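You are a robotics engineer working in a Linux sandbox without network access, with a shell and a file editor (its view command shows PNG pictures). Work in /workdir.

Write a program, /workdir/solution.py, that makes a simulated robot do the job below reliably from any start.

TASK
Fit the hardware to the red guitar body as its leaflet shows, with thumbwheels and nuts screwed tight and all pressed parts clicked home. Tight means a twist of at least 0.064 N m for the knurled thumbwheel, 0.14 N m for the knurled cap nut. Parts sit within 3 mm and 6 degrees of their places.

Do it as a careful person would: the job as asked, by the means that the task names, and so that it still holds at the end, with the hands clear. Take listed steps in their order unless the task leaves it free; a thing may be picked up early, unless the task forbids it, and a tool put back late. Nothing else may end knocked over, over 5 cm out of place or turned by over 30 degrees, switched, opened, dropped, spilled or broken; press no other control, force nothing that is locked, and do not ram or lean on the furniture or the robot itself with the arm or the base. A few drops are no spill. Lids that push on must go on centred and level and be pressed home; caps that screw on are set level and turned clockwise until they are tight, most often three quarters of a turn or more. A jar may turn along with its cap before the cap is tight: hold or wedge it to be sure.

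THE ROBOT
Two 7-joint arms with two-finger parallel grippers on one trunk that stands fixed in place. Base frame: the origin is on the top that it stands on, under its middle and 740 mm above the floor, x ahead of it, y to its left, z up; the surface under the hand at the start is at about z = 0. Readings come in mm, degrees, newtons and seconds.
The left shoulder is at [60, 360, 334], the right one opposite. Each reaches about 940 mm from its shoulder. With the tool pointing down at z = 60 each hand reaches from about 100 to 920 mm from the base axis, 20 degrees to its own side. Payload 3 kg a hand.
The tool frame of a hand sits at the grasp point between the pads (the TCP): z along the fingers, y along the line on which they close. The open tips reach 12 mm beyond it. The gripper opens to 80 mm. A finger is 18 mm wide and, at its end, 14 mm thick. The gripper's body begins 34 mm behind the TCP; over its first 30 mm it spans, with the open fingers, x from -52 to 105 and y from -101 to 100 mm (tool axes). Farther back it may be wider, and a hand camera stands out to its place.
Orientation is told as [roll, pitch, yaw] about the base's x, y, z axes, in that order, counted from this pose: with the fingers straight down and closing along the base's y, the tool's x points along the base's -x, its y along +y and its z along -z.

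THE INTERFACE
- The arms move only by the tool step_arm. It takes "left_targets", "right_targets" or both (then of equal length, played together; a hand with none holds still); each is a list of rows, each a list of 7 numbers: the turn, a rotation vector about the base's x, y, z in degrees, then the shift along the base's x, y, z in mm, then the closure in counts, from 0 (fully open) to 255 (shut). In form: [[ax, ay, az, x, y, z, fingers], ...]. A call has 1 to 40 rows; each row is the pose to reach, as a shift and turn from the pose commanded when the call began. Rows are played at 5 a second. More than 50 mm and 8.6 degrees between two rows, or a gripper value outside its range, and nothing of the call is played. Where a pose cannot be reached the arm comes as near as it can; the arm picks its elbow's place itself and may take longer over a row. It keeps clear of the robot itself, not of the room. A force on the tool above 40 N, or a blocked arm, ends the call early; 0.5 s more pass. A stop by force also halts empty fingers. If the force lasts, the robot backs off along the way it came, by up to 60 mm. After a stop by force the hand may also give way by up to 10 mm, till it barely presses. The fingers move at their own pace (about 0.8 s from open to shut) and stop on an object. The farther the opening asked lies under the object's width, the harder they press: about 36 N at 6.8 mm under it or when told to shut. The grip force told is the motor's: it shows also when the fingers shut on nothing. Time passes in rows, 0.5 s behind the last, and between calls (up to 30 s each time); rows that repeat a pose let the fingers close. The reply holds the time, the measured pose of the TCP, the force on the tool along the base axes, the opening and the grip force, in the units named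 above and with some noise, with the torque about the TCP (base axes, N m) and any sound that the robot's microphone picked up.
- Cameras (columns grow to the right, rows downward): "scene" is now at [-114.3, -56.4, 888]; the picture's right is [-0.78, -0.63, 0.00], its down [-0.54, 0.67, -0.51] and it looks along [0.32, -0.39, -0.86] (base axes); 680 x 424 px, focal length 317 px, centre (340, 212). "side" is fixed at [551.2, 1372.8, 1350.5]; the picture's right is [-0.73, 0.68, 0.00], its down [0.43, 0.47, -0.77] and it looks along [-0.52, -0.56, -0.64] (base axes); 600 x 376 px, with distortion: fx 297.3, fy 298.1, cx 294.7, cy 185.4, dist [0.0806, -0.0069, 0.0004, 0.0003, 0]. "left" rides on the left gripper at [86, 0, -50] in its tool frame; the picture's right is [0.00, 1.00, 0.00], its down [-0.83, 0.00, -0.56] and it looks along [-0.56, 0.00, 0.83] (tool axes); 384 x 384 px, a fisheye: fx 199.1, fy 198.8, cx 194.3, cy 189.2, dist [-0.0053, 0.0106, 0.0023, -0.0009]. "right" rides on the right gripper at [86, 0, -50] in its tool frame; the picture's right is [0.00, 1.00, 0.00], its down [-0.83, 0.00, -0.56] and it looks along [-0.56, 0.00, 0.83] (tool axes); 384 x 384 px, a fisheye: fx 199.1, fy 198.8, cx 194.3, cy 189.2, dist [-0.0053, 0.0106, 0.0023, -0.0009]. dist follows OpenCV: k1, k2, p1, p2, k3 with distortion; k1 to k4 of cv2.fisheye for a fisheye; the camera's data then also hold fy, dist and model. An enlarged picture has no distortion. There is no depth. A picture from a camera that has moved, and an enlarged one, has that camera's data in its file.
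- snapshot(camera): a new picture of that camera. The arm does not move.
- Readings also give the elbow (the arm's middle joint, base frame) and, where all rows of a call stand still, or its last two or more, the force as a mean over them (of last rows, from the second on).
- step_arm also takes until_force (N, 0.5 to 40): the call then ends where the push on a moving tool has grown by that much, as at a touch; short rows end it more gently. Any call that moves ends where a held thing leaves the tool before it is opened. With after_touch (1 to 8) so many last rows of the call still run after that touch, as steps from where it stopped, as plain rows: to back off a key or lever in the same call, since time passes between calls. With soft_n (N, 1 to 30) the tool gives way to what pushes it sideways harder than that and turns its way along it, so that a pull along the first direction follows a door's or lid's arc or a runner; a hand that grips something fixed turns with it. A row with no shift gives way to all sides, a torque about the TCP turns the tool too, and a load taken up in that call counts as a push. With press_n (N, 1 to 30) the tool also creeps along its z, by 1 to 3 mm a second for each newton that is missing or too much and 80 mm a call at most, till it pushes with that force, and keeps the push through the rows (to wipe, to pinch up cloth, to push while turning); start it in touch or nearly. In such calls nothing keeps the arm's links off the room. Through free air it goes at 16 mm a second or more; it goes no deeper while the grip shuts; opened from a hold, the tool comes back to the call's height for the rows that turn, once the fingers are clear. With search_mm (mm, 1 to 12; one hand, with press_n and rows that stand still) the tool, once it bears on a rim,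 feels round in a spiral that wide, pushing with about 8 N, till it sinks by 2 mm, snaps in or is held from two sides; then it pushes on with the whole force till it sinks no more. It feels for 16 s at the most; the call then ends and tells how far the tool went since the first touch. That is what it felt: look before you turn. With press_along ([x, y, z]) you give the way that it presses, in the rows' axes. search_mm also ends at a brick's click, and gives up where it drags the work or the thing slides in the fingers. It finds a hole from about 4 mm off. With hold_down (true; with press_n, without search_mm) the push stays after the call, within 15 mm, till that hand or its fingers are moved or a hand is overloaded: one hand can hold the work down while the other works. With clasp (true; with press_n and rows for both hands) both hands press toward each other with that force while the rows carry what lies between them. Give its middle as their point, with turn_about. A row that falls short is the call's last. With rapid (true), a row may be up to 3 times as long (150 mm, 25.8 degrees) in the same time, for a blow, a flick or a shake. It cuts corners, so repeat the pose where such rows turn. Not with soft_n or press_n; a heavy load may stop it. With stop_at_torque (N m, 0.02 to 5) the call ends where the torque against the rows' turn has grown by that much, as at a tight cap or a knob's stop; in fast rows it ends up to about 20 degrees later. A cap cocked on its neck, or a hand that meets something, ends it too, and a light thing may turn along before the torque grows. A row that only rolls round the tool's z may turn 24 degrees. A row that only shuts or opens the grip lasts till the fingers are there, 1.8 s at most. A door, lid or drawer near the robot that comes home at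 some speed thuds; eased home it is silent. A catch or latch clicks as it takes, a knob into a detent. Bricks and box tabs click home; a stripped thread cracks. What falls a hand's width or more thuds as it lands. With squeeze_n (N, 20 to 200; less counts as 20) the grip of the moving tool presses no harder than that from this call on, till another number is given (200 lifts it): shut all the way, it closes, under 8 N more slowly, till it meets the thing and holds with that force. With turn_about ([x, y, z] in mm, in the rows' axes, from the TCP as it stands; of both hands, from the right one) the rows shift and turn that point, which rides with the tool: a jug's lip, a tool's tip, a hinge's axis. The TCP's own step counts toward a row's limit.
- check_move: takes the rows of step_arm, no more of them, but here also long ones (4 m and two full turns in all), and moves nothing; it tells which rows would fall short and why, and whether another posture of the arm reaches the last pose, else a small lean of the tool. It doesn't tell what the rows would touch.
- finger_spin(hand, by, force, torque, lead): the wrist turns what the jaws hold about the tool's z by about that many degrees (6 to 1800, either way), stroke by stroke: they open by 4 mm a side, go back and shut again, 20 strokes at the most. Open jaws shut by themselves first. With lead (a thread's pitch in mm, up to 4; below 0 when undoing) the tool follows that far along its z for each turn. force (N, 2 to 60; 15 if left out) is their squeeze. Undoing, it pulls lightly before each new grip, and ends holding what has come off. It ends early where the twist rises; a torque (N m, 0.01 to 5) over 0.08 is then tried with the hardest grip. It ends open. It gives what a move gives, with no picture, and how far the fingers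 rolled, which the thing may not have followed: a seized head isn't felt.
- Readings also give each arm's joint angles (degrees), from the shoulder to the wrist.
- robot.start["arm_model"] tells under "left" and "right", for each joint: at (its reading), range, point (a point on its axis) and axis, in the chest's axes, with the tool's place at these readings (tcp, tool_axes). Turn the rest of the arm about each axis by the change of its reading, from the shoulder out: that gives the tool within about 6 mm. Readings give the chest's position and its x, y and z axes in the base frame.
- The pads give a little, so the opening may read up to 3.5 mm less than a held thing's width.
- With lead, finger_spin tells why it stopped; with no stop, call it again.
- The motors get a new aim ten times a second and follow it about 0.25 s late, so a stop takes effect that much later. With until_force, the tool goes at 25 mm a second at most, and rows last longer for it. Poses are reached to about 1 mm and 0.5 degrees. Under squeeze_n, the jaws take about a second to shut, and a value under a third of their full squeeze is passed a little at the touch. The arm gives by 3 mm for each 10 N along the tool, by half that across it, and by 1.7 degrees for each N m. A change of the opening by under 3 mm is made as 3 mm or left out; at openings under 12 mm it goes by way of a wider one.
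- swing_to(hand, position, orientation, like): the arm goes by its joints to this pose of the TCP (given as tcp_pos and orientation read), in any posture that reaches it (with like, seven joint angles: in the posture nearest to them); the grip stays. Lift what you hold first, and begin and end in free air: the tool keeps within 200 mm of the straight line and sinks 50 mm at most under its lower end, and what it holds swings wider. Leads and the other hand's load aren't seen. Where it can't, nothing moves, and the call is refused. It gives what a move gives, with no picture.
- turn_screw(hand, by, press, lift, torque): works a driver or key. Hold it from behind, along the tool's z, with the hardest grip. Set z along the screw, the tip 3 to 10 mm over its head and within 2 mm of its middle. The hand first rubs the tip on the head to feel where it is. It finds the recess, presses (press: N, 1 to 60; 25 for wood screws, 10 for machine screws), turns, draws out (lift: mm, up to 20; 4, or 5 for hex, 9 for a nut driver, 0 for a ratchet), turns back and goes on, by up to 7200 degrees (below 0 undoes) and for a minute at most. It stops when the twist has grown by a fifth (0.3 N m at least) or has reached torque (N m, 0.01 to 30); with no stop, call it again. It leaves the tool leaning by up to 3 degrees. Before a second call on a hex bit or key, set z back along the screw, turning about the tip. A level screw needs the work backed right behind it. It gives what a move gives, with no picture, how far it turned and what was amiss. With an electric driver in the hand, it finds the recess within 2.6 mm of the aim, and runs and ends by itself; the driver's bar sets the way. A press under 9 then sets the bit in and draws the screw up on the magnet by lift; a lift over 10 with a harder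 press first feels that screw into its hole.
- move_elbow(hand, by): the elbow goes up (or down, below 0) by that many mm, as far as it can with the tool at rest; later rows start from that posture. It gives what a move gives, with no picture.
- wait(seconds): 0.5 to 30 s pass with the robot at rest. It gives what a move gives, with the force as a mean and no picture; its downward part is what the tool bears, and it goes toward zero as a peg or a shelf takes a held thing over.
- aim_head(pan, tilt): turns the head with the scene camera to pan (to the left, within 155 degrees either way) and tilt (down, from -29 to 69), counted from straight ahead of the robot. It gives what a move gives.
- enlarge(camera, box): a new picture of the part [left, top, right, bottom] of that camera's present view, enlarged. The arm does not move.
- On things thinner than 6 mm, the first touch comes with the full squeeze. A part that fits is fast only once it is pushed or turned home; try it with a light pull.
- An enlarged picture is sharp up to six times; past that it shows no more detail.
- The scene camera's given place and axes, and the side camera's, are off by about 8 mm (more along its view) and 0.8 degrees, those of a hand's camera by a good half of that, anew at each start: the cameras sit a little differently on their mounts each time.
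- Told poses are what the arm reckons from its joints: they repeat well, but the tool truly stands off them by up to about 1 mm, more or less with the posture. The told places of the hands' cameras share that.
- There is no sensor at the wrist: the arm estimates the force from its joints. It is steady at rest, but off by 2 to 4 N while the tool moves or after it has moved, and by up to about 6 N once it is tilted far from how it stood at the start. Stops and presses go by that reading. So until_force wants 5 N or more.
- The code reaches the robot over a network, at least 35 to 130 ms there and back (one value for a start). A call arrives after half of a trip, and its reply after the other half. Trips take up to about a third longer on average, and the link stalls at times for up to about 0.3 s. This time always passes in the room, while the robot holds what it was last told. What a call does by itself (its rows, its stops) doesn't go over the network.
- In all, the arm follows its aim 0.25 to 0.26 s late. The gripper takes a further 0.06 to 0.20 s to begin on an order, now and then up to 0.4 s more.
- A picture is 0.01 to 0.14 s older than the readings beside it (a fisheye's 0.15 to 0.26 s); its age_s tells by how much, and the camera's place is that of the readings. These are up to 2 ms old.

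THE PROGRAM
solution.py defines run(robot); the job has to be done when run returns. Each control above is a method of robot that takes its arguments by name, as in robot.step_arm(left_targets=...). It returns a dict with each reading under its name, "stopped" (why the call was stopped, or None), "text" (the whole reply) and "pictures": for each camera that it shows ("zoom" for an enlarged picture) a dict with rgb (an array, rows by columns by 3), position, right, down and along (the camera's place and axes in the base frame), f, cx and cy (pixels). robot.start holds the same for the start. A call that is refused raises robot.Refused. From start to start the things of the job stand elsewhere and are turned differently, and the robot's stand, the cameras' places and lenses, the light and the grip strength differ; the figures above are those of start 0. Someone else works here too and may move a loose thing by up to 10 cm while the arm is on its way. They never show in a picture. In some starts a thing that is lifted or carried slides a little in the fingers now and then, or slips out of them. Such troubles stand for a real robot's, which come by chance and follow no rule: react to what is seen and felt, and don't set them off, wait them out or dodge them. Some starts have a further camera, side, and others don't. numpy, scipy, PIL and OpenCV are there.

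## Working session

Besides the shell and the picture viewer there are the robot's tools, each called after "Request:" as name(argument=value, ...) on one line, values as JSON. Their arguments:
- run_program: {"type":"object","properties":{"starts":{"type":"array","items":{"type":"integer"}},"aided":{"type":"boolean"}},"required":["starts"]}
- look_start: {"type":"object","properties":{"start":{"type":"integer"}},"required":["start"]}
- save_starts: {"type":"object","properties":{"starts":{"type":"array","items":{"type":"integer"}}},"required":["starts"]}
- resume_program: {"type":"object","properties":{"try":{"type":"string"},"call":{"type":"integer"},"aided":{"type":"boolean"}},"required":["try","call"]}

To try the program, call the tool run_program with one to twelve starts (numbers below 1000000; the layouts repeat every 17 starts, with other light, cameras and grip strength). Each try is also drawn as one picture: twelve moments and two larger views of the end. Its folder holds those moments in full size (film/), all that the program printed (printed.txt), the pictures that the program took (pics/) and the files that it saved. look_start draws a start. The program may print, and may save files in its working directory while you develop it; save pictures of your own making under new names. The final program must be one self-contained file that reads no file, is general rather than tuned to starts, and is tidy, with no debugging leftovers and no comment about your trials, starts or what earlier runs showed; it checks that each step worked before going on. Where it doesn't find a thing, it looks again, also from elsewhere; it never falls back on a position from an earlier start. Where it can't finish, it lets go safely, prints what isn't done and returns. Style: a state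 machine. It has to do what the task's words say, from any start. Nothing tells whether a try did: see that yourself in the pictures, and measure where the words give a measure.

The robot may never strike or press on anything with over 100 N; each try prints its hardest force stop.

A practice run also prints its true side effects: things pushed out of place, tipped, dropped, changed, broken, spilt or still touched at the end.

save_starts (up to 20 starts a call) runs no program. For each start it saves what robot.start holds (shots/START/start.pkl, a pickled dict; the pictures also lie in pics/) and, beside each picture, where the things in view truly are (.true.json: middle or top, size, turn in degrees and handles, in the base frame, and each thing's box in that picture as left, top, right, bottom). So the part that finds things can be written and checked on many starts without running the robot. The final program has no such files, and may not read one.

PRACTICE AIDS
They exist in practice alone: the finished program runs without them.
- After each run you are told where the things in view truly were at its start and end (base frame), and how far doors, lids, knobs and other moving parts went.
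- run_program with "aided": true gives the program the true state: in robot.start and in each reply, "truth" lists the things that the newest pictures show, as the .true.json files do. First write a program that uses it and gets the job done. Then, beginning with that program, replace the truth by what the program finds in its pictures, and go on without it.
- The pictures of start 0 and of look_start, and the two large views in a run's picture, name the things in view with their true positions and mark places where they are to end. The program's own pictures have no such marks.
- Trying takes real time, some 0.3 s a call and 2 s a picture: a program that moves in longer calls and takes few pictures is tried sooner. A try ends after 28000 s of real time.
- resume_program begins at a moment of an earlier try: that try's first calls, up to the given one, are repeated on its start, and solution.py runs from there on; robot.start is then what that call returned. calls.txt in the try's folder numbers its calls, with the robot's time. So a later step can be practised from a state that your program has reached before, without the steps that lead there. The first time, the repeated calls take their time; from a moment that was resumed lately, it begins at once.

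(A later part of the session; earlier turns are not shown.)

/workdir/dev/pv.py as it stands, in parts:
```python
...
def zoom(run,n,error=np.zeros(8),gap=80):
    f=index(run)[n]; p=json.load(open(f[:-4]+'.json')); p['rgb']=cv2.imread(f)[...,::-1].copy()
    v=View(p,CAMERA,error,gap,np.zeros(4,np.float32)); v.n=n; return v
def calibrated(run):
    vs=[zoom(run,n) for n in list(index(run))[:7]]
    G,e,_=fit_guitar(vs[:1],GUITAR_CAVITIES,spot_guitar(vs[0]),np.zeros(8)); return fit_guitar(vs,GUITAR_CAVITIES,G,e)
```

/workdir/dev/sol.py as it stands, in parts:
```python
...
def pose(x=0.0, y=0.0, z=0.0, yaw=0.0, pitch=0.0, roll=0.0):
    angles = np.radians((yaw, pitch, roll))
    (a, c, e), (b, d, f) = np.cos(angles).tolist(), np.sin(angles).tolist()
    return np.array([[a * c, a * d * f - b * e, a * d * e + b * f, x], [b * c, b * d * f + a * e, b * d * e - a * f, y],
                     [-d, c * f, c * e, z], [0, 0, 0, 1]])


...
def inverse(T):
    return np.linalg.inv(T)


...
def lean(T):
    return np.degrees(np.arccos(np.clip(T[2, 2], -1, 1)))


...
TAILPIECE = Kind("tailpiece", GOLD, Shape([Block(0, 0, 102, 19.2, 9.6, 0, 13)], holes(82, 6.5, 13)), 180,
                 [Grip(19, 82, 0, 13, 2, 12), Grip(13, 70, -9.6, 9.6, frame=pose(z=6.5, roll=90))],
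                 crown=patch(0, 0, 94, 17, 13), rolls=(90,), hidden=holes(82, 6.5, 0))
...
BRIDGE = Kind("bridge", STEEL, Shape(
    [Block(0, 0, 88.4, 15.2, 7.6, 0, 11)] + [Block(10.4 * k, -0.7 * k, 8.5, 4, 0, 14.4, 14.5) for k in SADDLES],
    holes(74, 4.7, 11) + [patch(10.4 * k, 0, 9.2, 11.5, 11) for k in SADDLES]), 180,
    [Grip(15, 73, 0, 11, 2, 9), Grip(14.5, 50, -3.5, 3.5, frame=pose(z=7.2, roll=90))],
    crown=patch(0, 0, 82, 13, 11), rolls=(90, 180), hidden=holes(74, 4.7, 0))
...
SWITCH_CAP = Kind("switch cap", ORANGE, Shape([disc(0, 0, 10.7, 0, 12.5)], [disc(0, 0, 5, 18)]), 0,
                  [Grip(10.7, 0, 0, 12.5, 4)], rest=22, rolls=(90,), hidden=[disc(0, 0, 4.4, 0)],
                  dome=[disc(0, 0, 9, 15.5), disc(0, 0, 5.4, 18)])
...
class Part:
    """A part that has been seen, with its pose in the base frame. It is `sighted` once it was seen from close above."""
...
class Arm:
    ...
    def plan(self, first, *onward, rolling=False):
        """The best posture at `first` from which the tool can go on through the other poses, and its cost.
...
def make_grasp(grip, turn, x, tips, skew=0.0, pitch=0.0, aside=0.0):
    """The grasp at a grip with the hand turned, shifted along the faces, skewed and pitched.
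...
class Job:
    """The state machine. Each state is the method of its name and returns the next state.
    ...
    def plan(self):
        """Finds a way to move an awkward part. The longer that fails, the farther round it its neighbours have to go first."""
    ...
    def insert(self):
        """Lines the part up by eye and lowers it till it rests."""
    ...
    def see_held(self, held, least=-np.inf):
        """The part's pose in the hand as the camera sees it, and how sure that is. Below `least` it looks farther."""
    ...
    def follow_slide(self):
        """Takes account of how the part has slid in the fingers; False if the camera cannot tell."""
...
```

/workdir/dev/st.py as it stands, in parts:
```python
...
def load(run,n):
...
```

```bash
cd /workdir; for s in 800 802 803 804 805 806 807 808 809; do echo "== $s"; grep -v "is fitted (" runs/044_start$s/printed.txt | cut -c1-170; tail -1 runs/044_start$s/calls.txt | cut -c1-60; done
```

```text
== 800
SET_DOWN (battery): the swing was stopped: stopped (right hand): the held thing left the tool; the commanded pose is now the measured one
The thumbwheel has not been found.
PICK (battery): it has slipped out of the fingers
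CARRY (battery): the swing was stopped: stopped (right hand): the held thing left the tool; the commanded pose is now the measured one
PICK (black pickup): it has slipped out of the fingers
PICK (black pickup): it has slipped out of the fingers
All the hardware is fitted.
2029 3081.0 s wait
== 802
INSERT (switch cap): it has turned by 33 degrees in the fingers
CARRY (switch cap): it cannot be fitted as it lies in the fingers
SET_DOWN (switch cap): it has turned by 16 degrees in the fingers
The switch cap lies tipped by 90 degrees.
INSERT (switch cap): it has turned by 51 degrees in the fingers
CARRY (switch cap): it cannot be fitted as it lies in the fingers
The switch cap lies tipped by 90 degrees.
INSERT (switch cap): it has shifted in the fingers
INSERT (switch cap): it has shifted in the fingers
All the hardware is fitted.
2092 3242.1 s wait
== 803
PICK (knob): the hand did not get down to it
PICK (knob): the hand did not get down to it
PICK (tailpiece): it has slipped out of the fingers
PICK (tailpiece): it has slipped out of the fingers
CARRY (tailpiece): the swing was stopped: stopped (right hand): the held thing left the tool; the commanded pose is now the measured one
The output jack lies tipped by 59 degrees.
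The output jack lies tipped by 59 degrees.
LOCATE (bridge): it is not where it was
PICK (cap nut): it has slipped out of the fingers
The cap nut lies tipped by 180 degrees.
The cap nut lies tipped by 90 degrees.
CARRY (cap nut): the swing was stopped: stopped (right hand): the held thing left the tool; the commanded pose is now the measured one
The cap nut lies tipped by 180 degrees.
The cap nut lies tipped by 90 degrees.
CARRY (pickup ring): the swing was stopped: stopped (right hand): the held thing left the tool; the commanded pose is now the measured one
The pickup ring lies tipped by 10 degrees.
CARRY (pickup ring): the swing was stopped: stopped (right hand): the held thing left the tool; the commanded pose is now the measured one
INSERT (switch cap): it has shifted in the fingers
INSERT (switch cap): it has shifted in the fingers
INSERT (switch cap): it has shifted in the fingers
SET_DOWN (switch cap): it has turned by 51 degrees in the fingers
CARRY (switch cap): it cannot be fitted as it lies in the fingers
The switch cap lies tipped by 90 degrees.
INSERT (switch cap): it has turned by 30 degrees in the fingers
INSERT (switch cap): it has turned by 51 degrees in the fingers
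CARRY (switch cap): it cannot be fitted as it lies in the fingers
The switch cap lies tipped by 90 degrees.
INSERT (switch cap): it has turned by 51 degrees in the fingers
The switch cap lies tipped by 90 degrees.
LOCATE (knob): it is not where it was
All the hardware is fitted.
3410 5196.7 s wait
== 804
PICK (tailpiece): it has slipped out of the fingers
CARRY (black pickup): the swing was stopped: stopped (right hand): the held thing left the tool; the commanded pose is now the measured one
The black pickup lies tipped by 19 degrees.
PICK (pickup ring): it has slipped out of the fingers
CARRY (pickup ring): the swing was stopped: stopped (right hand): the held thing left the tool; the commanded pose is now the measured one
SET_DOWN (pickup ring): the swing was stopped: stopped (right hand): the held thing left the tool; the commanded pose is now the measured one
PICK (pickup ring): it has slipped out of the fingers
CARRY (pickup ring): the swing was stopped: stopped (right hand): the held thing left the tool; the commanded pose is now the measured one
CARRY (pickup ring): the swing was stopped: stopped (right hand): the held thing left the tool; the commanded pose is now the measured one
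The pickup ring lies tipped by 10 degrees.
All the hardware is fitted.
2472 3814.4 s wait
== 805
The cap nut lies tipped by 40 degrees.
LOCATE (gold pickup): it is not where it was
All the hardware is fitted.
2559 4230.4 s wait
== 806
RAKE (tailpiece): the hand did not get down to it
All the hardware is fitted.
1969 3097.2 s wait
== 807
LOCATE (thumbwheel): it is not where it was
All the hardware is fitted.
1936 3050.5 s wait
== 808
LOCATE (black pickup): it is not where it was
PICK (battery): it has slipped out of the fingers
The battery lies tipped by 90 degrees.
All the hardware is fitted.
2224 3472.8 s wait
== 809
RAKE (tailpiece): the hand did not get down to it
PICK (battery): the fingers shut to 0.0 mm
PICK (knob): the hand did not get down to it
All the hardware is fitted.
2386 3873.4 s wait
```

```bash
cd /workdir; cat dev/pv.py; cat dev/t65.py; ls dev/rooms | head -30; grep -l "\.plan()" dev/t*.py
```

```text
# views of a pure run by call number
import sys,glob,json,functools; sys.path.insert(0,'/workdir/dev')
from sol import *
from pfit import draw
np.set_printoptions(suppress=True,linewidth=200,precision=2)
CAMERA = np.array([[0, -0.8269, -0.5623, 86.2], [1, 0, 0, 0], [0, -0.5623, 0.8269, -50.85], [0, 0, 0, 1]])
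@functools.cache
def index(run):
    fs=sorted(glob.glob('/workdir/runs/%s/pics/*_zoom.png'%run),key=lambda f:int(f.split('/')[-1].split('_')[0]))
    return dict(zip([int(l.split()[0]) for l in open('/workdir/runs/%s/calls.txt'%run) if 'enlarge' in l],fs))
def zoom(run,n,error=np.zeros(8),gap=80):
    f=index(run)[n]; p=json.load(open(f[:-4]+'.json')); p['rgb']=cv2.imread(f)[...,::-1].copy()
    v=View(p,CAMERA,error,gap,np.zeros(4,np.float32)); v.n=n; return v
def calibrated(run):
    vs=[zoom(run,n) for n in list(index(run))[:7]]
    G,e,_=fit_guitar(vs[:1],GUITAR_CAVITIES,spot_guitar(vs[0]),np.zeros(8)); return fit_guitar(vs,GUITAR_CAVITIES,G,e)
# smoke test with a stand-in robot that goes where it is told and shows stored pictures
import sys; sys.path.insert(0,'/workdir/dev')
from zv import *
run='041_start530'
job=load(run,504); a=job.right; pic=None
def P(n):
    f=index(run)[n][0]; p=json.load(open(f[:-4]+'.json')); p['rgb']=cv2.imread(f)[...,::-1].copy(); return p
class F:
    class Refused(Exception): pass
    n=0
    def rep(s,q,stopped=None):
        T=a.kinematics.frames(q)[0,-1]; r=dict(a.reply); r.update({'right_tcp_pos':T[:3,3],'right_orientation':Rotation.from_matrix((T@FINGERS_DOWN)[:3,:3]).as_euler('xyz',degrees=True),'right_joint angles':q,'stopped':stopped,'text':'','right_finger_gap':max(20,80*(1-a.closure/255))}); s.n+=1; return r
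    def swing_to(s,like,**k): return s.rep(np.array(like),'blocked' if s.n==1 else None)
    def wait(s,**k): return s.rep(a.joints)
    def finger_spin(s,**k): return s.rep(a.joints,'twist' if s.n>60 else None)
    def step_arm(s,right_targets,**k):
        r=right_targets[-1]; T=a.tool; T[:3,:3]=Rotation.from_rotvec(r[:3],degrees=True).as_matrix()@T[:3,:3]; T[:3,3]+=r[3:6]
        return s.rep(a.kinematics.follow(a.joints[None],T)[0][0])
    def enlarge(s,**k): return dict(pictures=dict(zoom=P(max(index(run)))))
a.robot=F(); a.reply=a.robot.rep(a.joints); a.usual_mat=usual(run)
job.choose(); part=job.part
try: a.travel(job.grasp.posture)
except Setback as e: print('setback',e,a.refused); a.refused=[]
a.travel(job.grasp.posture); print(a.robot.n)
job.guitar=job.room.guitar; job.place=job.seat.pose; job.inserted=True
print(job.screw(),a.robot.n,job.fast); print(job.check()); print(job.screw()); print(job.press())
0.pkl
0.raw
1.pkl
1.raw
10.pkl
10.raw
11.pkl
11.raw
12.pkl
12.raw
13.pkl
13.raw
14.pkl
14.raw
15.pkl
15.raw
16.pkl
16.raw
2.pkl
2.raw
3.pkl
3.raw
4.pkl
4.raw
5.pkl
5.raw
6.pkl
6.raw
7.pkl
7.raw
dev/t58.py
```

```bash
cd /workdir; cat dev/t58.py; cat > dev/t79.py <<'E'
import sys; sys.path.insert(0,'/workdir/dev')
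import pv
from pv import *
from types import SimpleNamespace as NS
kind=SWITCH_CAP; grip=kind.grips[0]; held=inverse(make_grasp(grip,0,0,grip.tips).tool)
for run,ps in (('044_start802',((1525,1534),(1636,1649),(1749,1758))),('044_start803',((2695,2704),(2695,2721),(2825,2833),(2884,2892),(2991,3003),(3109,3120)))):
    e=calibrated(run)[1]
    for a,b in ps:
        A,B=pv.zoom(run,a,e,10),pv.zoom(run,b,e,10)
        job=Job.__new__(Job); job.part=Part(kind,pose()); job.held=held; job.is_holding=lambda:True
        job.arm=NS(look=lambda *k:A,tool=A.tool); job.first_sight=job.see_held(held); s0=job.first_sight[1]
        job.arm=NS(look=lambda *k:B,tool=B.tool)
        try: r=job.follow_slide()
        except Setback as x: r=x
        print(run,a,b,'%.2f'%s0,r,(job.held-held)[:3,3],'%.1f'%lean(job.held@inverse(held)))
E
python3 dev/t79.py
```

```text
from t47 import *
from drawp import top
ims=[]
for x in sys.argv[1:]:
    r,n=x.split('@'); job=load(r,int(n)); part=job.chores[0]
    if isinstance(part.kind,Tipped): part.kind=Tipped(part.kind.upright,pose(*-part.kind.lie[:3,3])@part.kind.lie)
    job.chores=[part]; job.part=part; part.tries=0; job.room.tried=[]; t=time.process_time(); s=job.plan(); g=job.grasp
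    lab='%s %s %s c%.0f %s'%(x[9:],s.name,job.chores[-1].kind.name,g.cost,'rake' if job.stuck else 'grasp' if g.push is None else 'drag' if g.drag else 'push')
    print(lab,None if g.push is None else (part.pose[:3,:3]@g.push).round(),'cpu%.0f'%(time.process_time()-t),part.kind.crown)
    ims.append(top(job.room,part,g if g.tool is not None and not job.stuck else None,half=100,s=1.6,label=lab))
while len(ims)%4: ims.append(ims[0]*0)
cv2.imwrite('pics/t51.png',np.vstack([np.hstack(ims[k:k+4]) for k in range(0,len(ims),4)]))
044_start802 1525 1534 0.46 True [0. 0. 0.] 0.0
044_start802 1636 1649 0.44 True [0. 0. 0.] 0.0
044_start802 1749 1758 0.42 True [0. 0. 0.] 0.0
044_start803 2695 2704 0.63 True [0. 0. 0.] 0.0
044_start803 2695 2721 0.63 True [0. 0. 0.] 0.0
044_start803 2825 2833 0.72 True [0. 0. 0.] 0.0
044_start803 2884 2892 0.69 True [0. 0. 0.] 0.0
044_start803 2991 3003 0.73 True [0. 0. 0.] 0.0
044_start803 3109 3120 0.62 True [0. 0. 0.] 0.0
```

```bash
cd /workdir; ls runs | grep -E "04[1-3]_" | tr '\n' ' '; ls runs/042_start614 | head -20; grep -n "PLAN" runs/042_start614/log.txt | head; cat dev/t47.py
```

```text
041_start510 041_start514 041_start516 041_start519 041_start525 041_start526 041_start529 041_start530 041_start534 041_start535 041_start537 041_start541 042_start614 042_start616 042_start617 042_start618 042_start619 042_start620 042_start621 042_start622 042_start623 042_start626 042_start627 042_start628 043_start714 043_start715 043_start716 043_start718 043_start721 043_start722 043_start723 043_start724 043_start726 043_start735 calls.txt
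film
film.png
log.txt
o0130_look_closer.jpg
o0133_look_closer.jpg
o0145_see_held.jpg
o0151_see_held.jpg
o0173_look_closer.jpg
o0176_look_closer.jpg
o0183_see_held.jpg
o0190_see_held.jpg
o0191_examine.jpg
o0211_see_held.jpg
o0212_examine.jpg
o0227_see_held.jpg
o0228_examine.jpg
o0244_see_held.jpg
o0245_examine.jpg
o0262_see_held.jpg
9:  [124 164s cpu21] PLAN tailpiece [ 303.8 -389.5    0. ] lie0
21:  [164 214s cpu25] PLAN bridge [ 115.2 -473.3    0. ] lie0
81:  [374 588s cpu156] PLAN bridge [ 223.4 -519.7    0. ] lie0
93:  [420 645s cpu161] PLAN cap nut [403.  368.1   0. ] lie0
105:  [455 691s cpu163] PLAN toggle switch [ 114.5 -248.2    0. ] lie0
117:  [519 778s cpu168] PLAN output jack [ 256.6 -444.1    0. ] lie0
129:  [568 842s cpu172] PLAN knob [ 505.1 -306.     0. ] lie0
165:  [622 948s cpu214] PLAN knob [ 465.7 -329.6    0. ] lie0
177:  [657 990s cpu217] PLAN knob [ 221.3 -303.     0. ] lie0
# planner on a saved state: run, call of the CHOOSE state
from st import *
import time
def show(run,n):
    job=load(run,n); part=job.chores[0]
    if isinstance(part.kind,Tipped): part.kind=Tipped(part.kind.upright,pose(*-part.kind.lie[:3,3])@part.kind.lie)
    a=Approach(job.arms,job.room,part,job.random); t=time.process_time()
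    print(run,n,part.kind.name,part.pose[:3,3].round(),'lie%.0f yaw%.0f'%(lean(part.kind.lie),heading(part.pose)),'r%.0f'%np.linalg.norm(part.pose[:2,3]-job.right.foot))
    for arm in job.arms:
        gs=a.slanted(arm)
        for g in gs[:2]:
            T=part.pose@g.tool
            print('   %s w%.0f c%.0f tilt%.0f bite%.1f clear%.1f reach%.0f left%.0f plan%.0f'%(arm.side,g.grip.width,g.cost,180-lean(T),bite(g.grip,inverse(g.grip.frame)@g.tool),a.relief.clearance(T[None],np.array([g.gap]),part)[0],arm.kinematics.reach(T[None])[0],righting(part.kind,g.grip,inverse(g.tool))[0] if part.kind is not part.kind.upright else 0,arm.plan(*way_in(arm,T))[1]))
    g=a.to_move(); print('   move %.0f %s'%(g.cost,g.arm.side),'topple %.0f'%a.to_topple().cost,'cpu %.0f'%(time.process_time()-t))
    return job,a
if __name__=='__main__':
    for x in sys.argv[1:]: r,n=x.split('@'); show(r,int(n))
```

```bash
cd /workdir; cat > dev/t80.py <<'E'
from t47 import *
job=load('042_start614',164); part=[p for p in job.room.loose if p.kind is BRIDGE][0]
for p in job.room.loose:
    if p.kind is TAILPIECE: p.tries=11
job.chores=[part]; job.part=part; t=time.process_time(); s=job.plan()
print(s,job.part.kind.name,job.stuck and job.stuck.kind.name,job.grasp.cost,[c.kind.name for c in job.chores],time.process_time()-t)
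E
python3 dev/t80.py && cp dev/sol.py solution.py && cp -r src src_v12; grep -nE "start [0-9]|run 0|trial|debug|TODO" solution.py
```

```text
State.LOCATE tailpiece bridge 132.47489182516608 ['bridge', 'tailpiece'] 34.168892351
```

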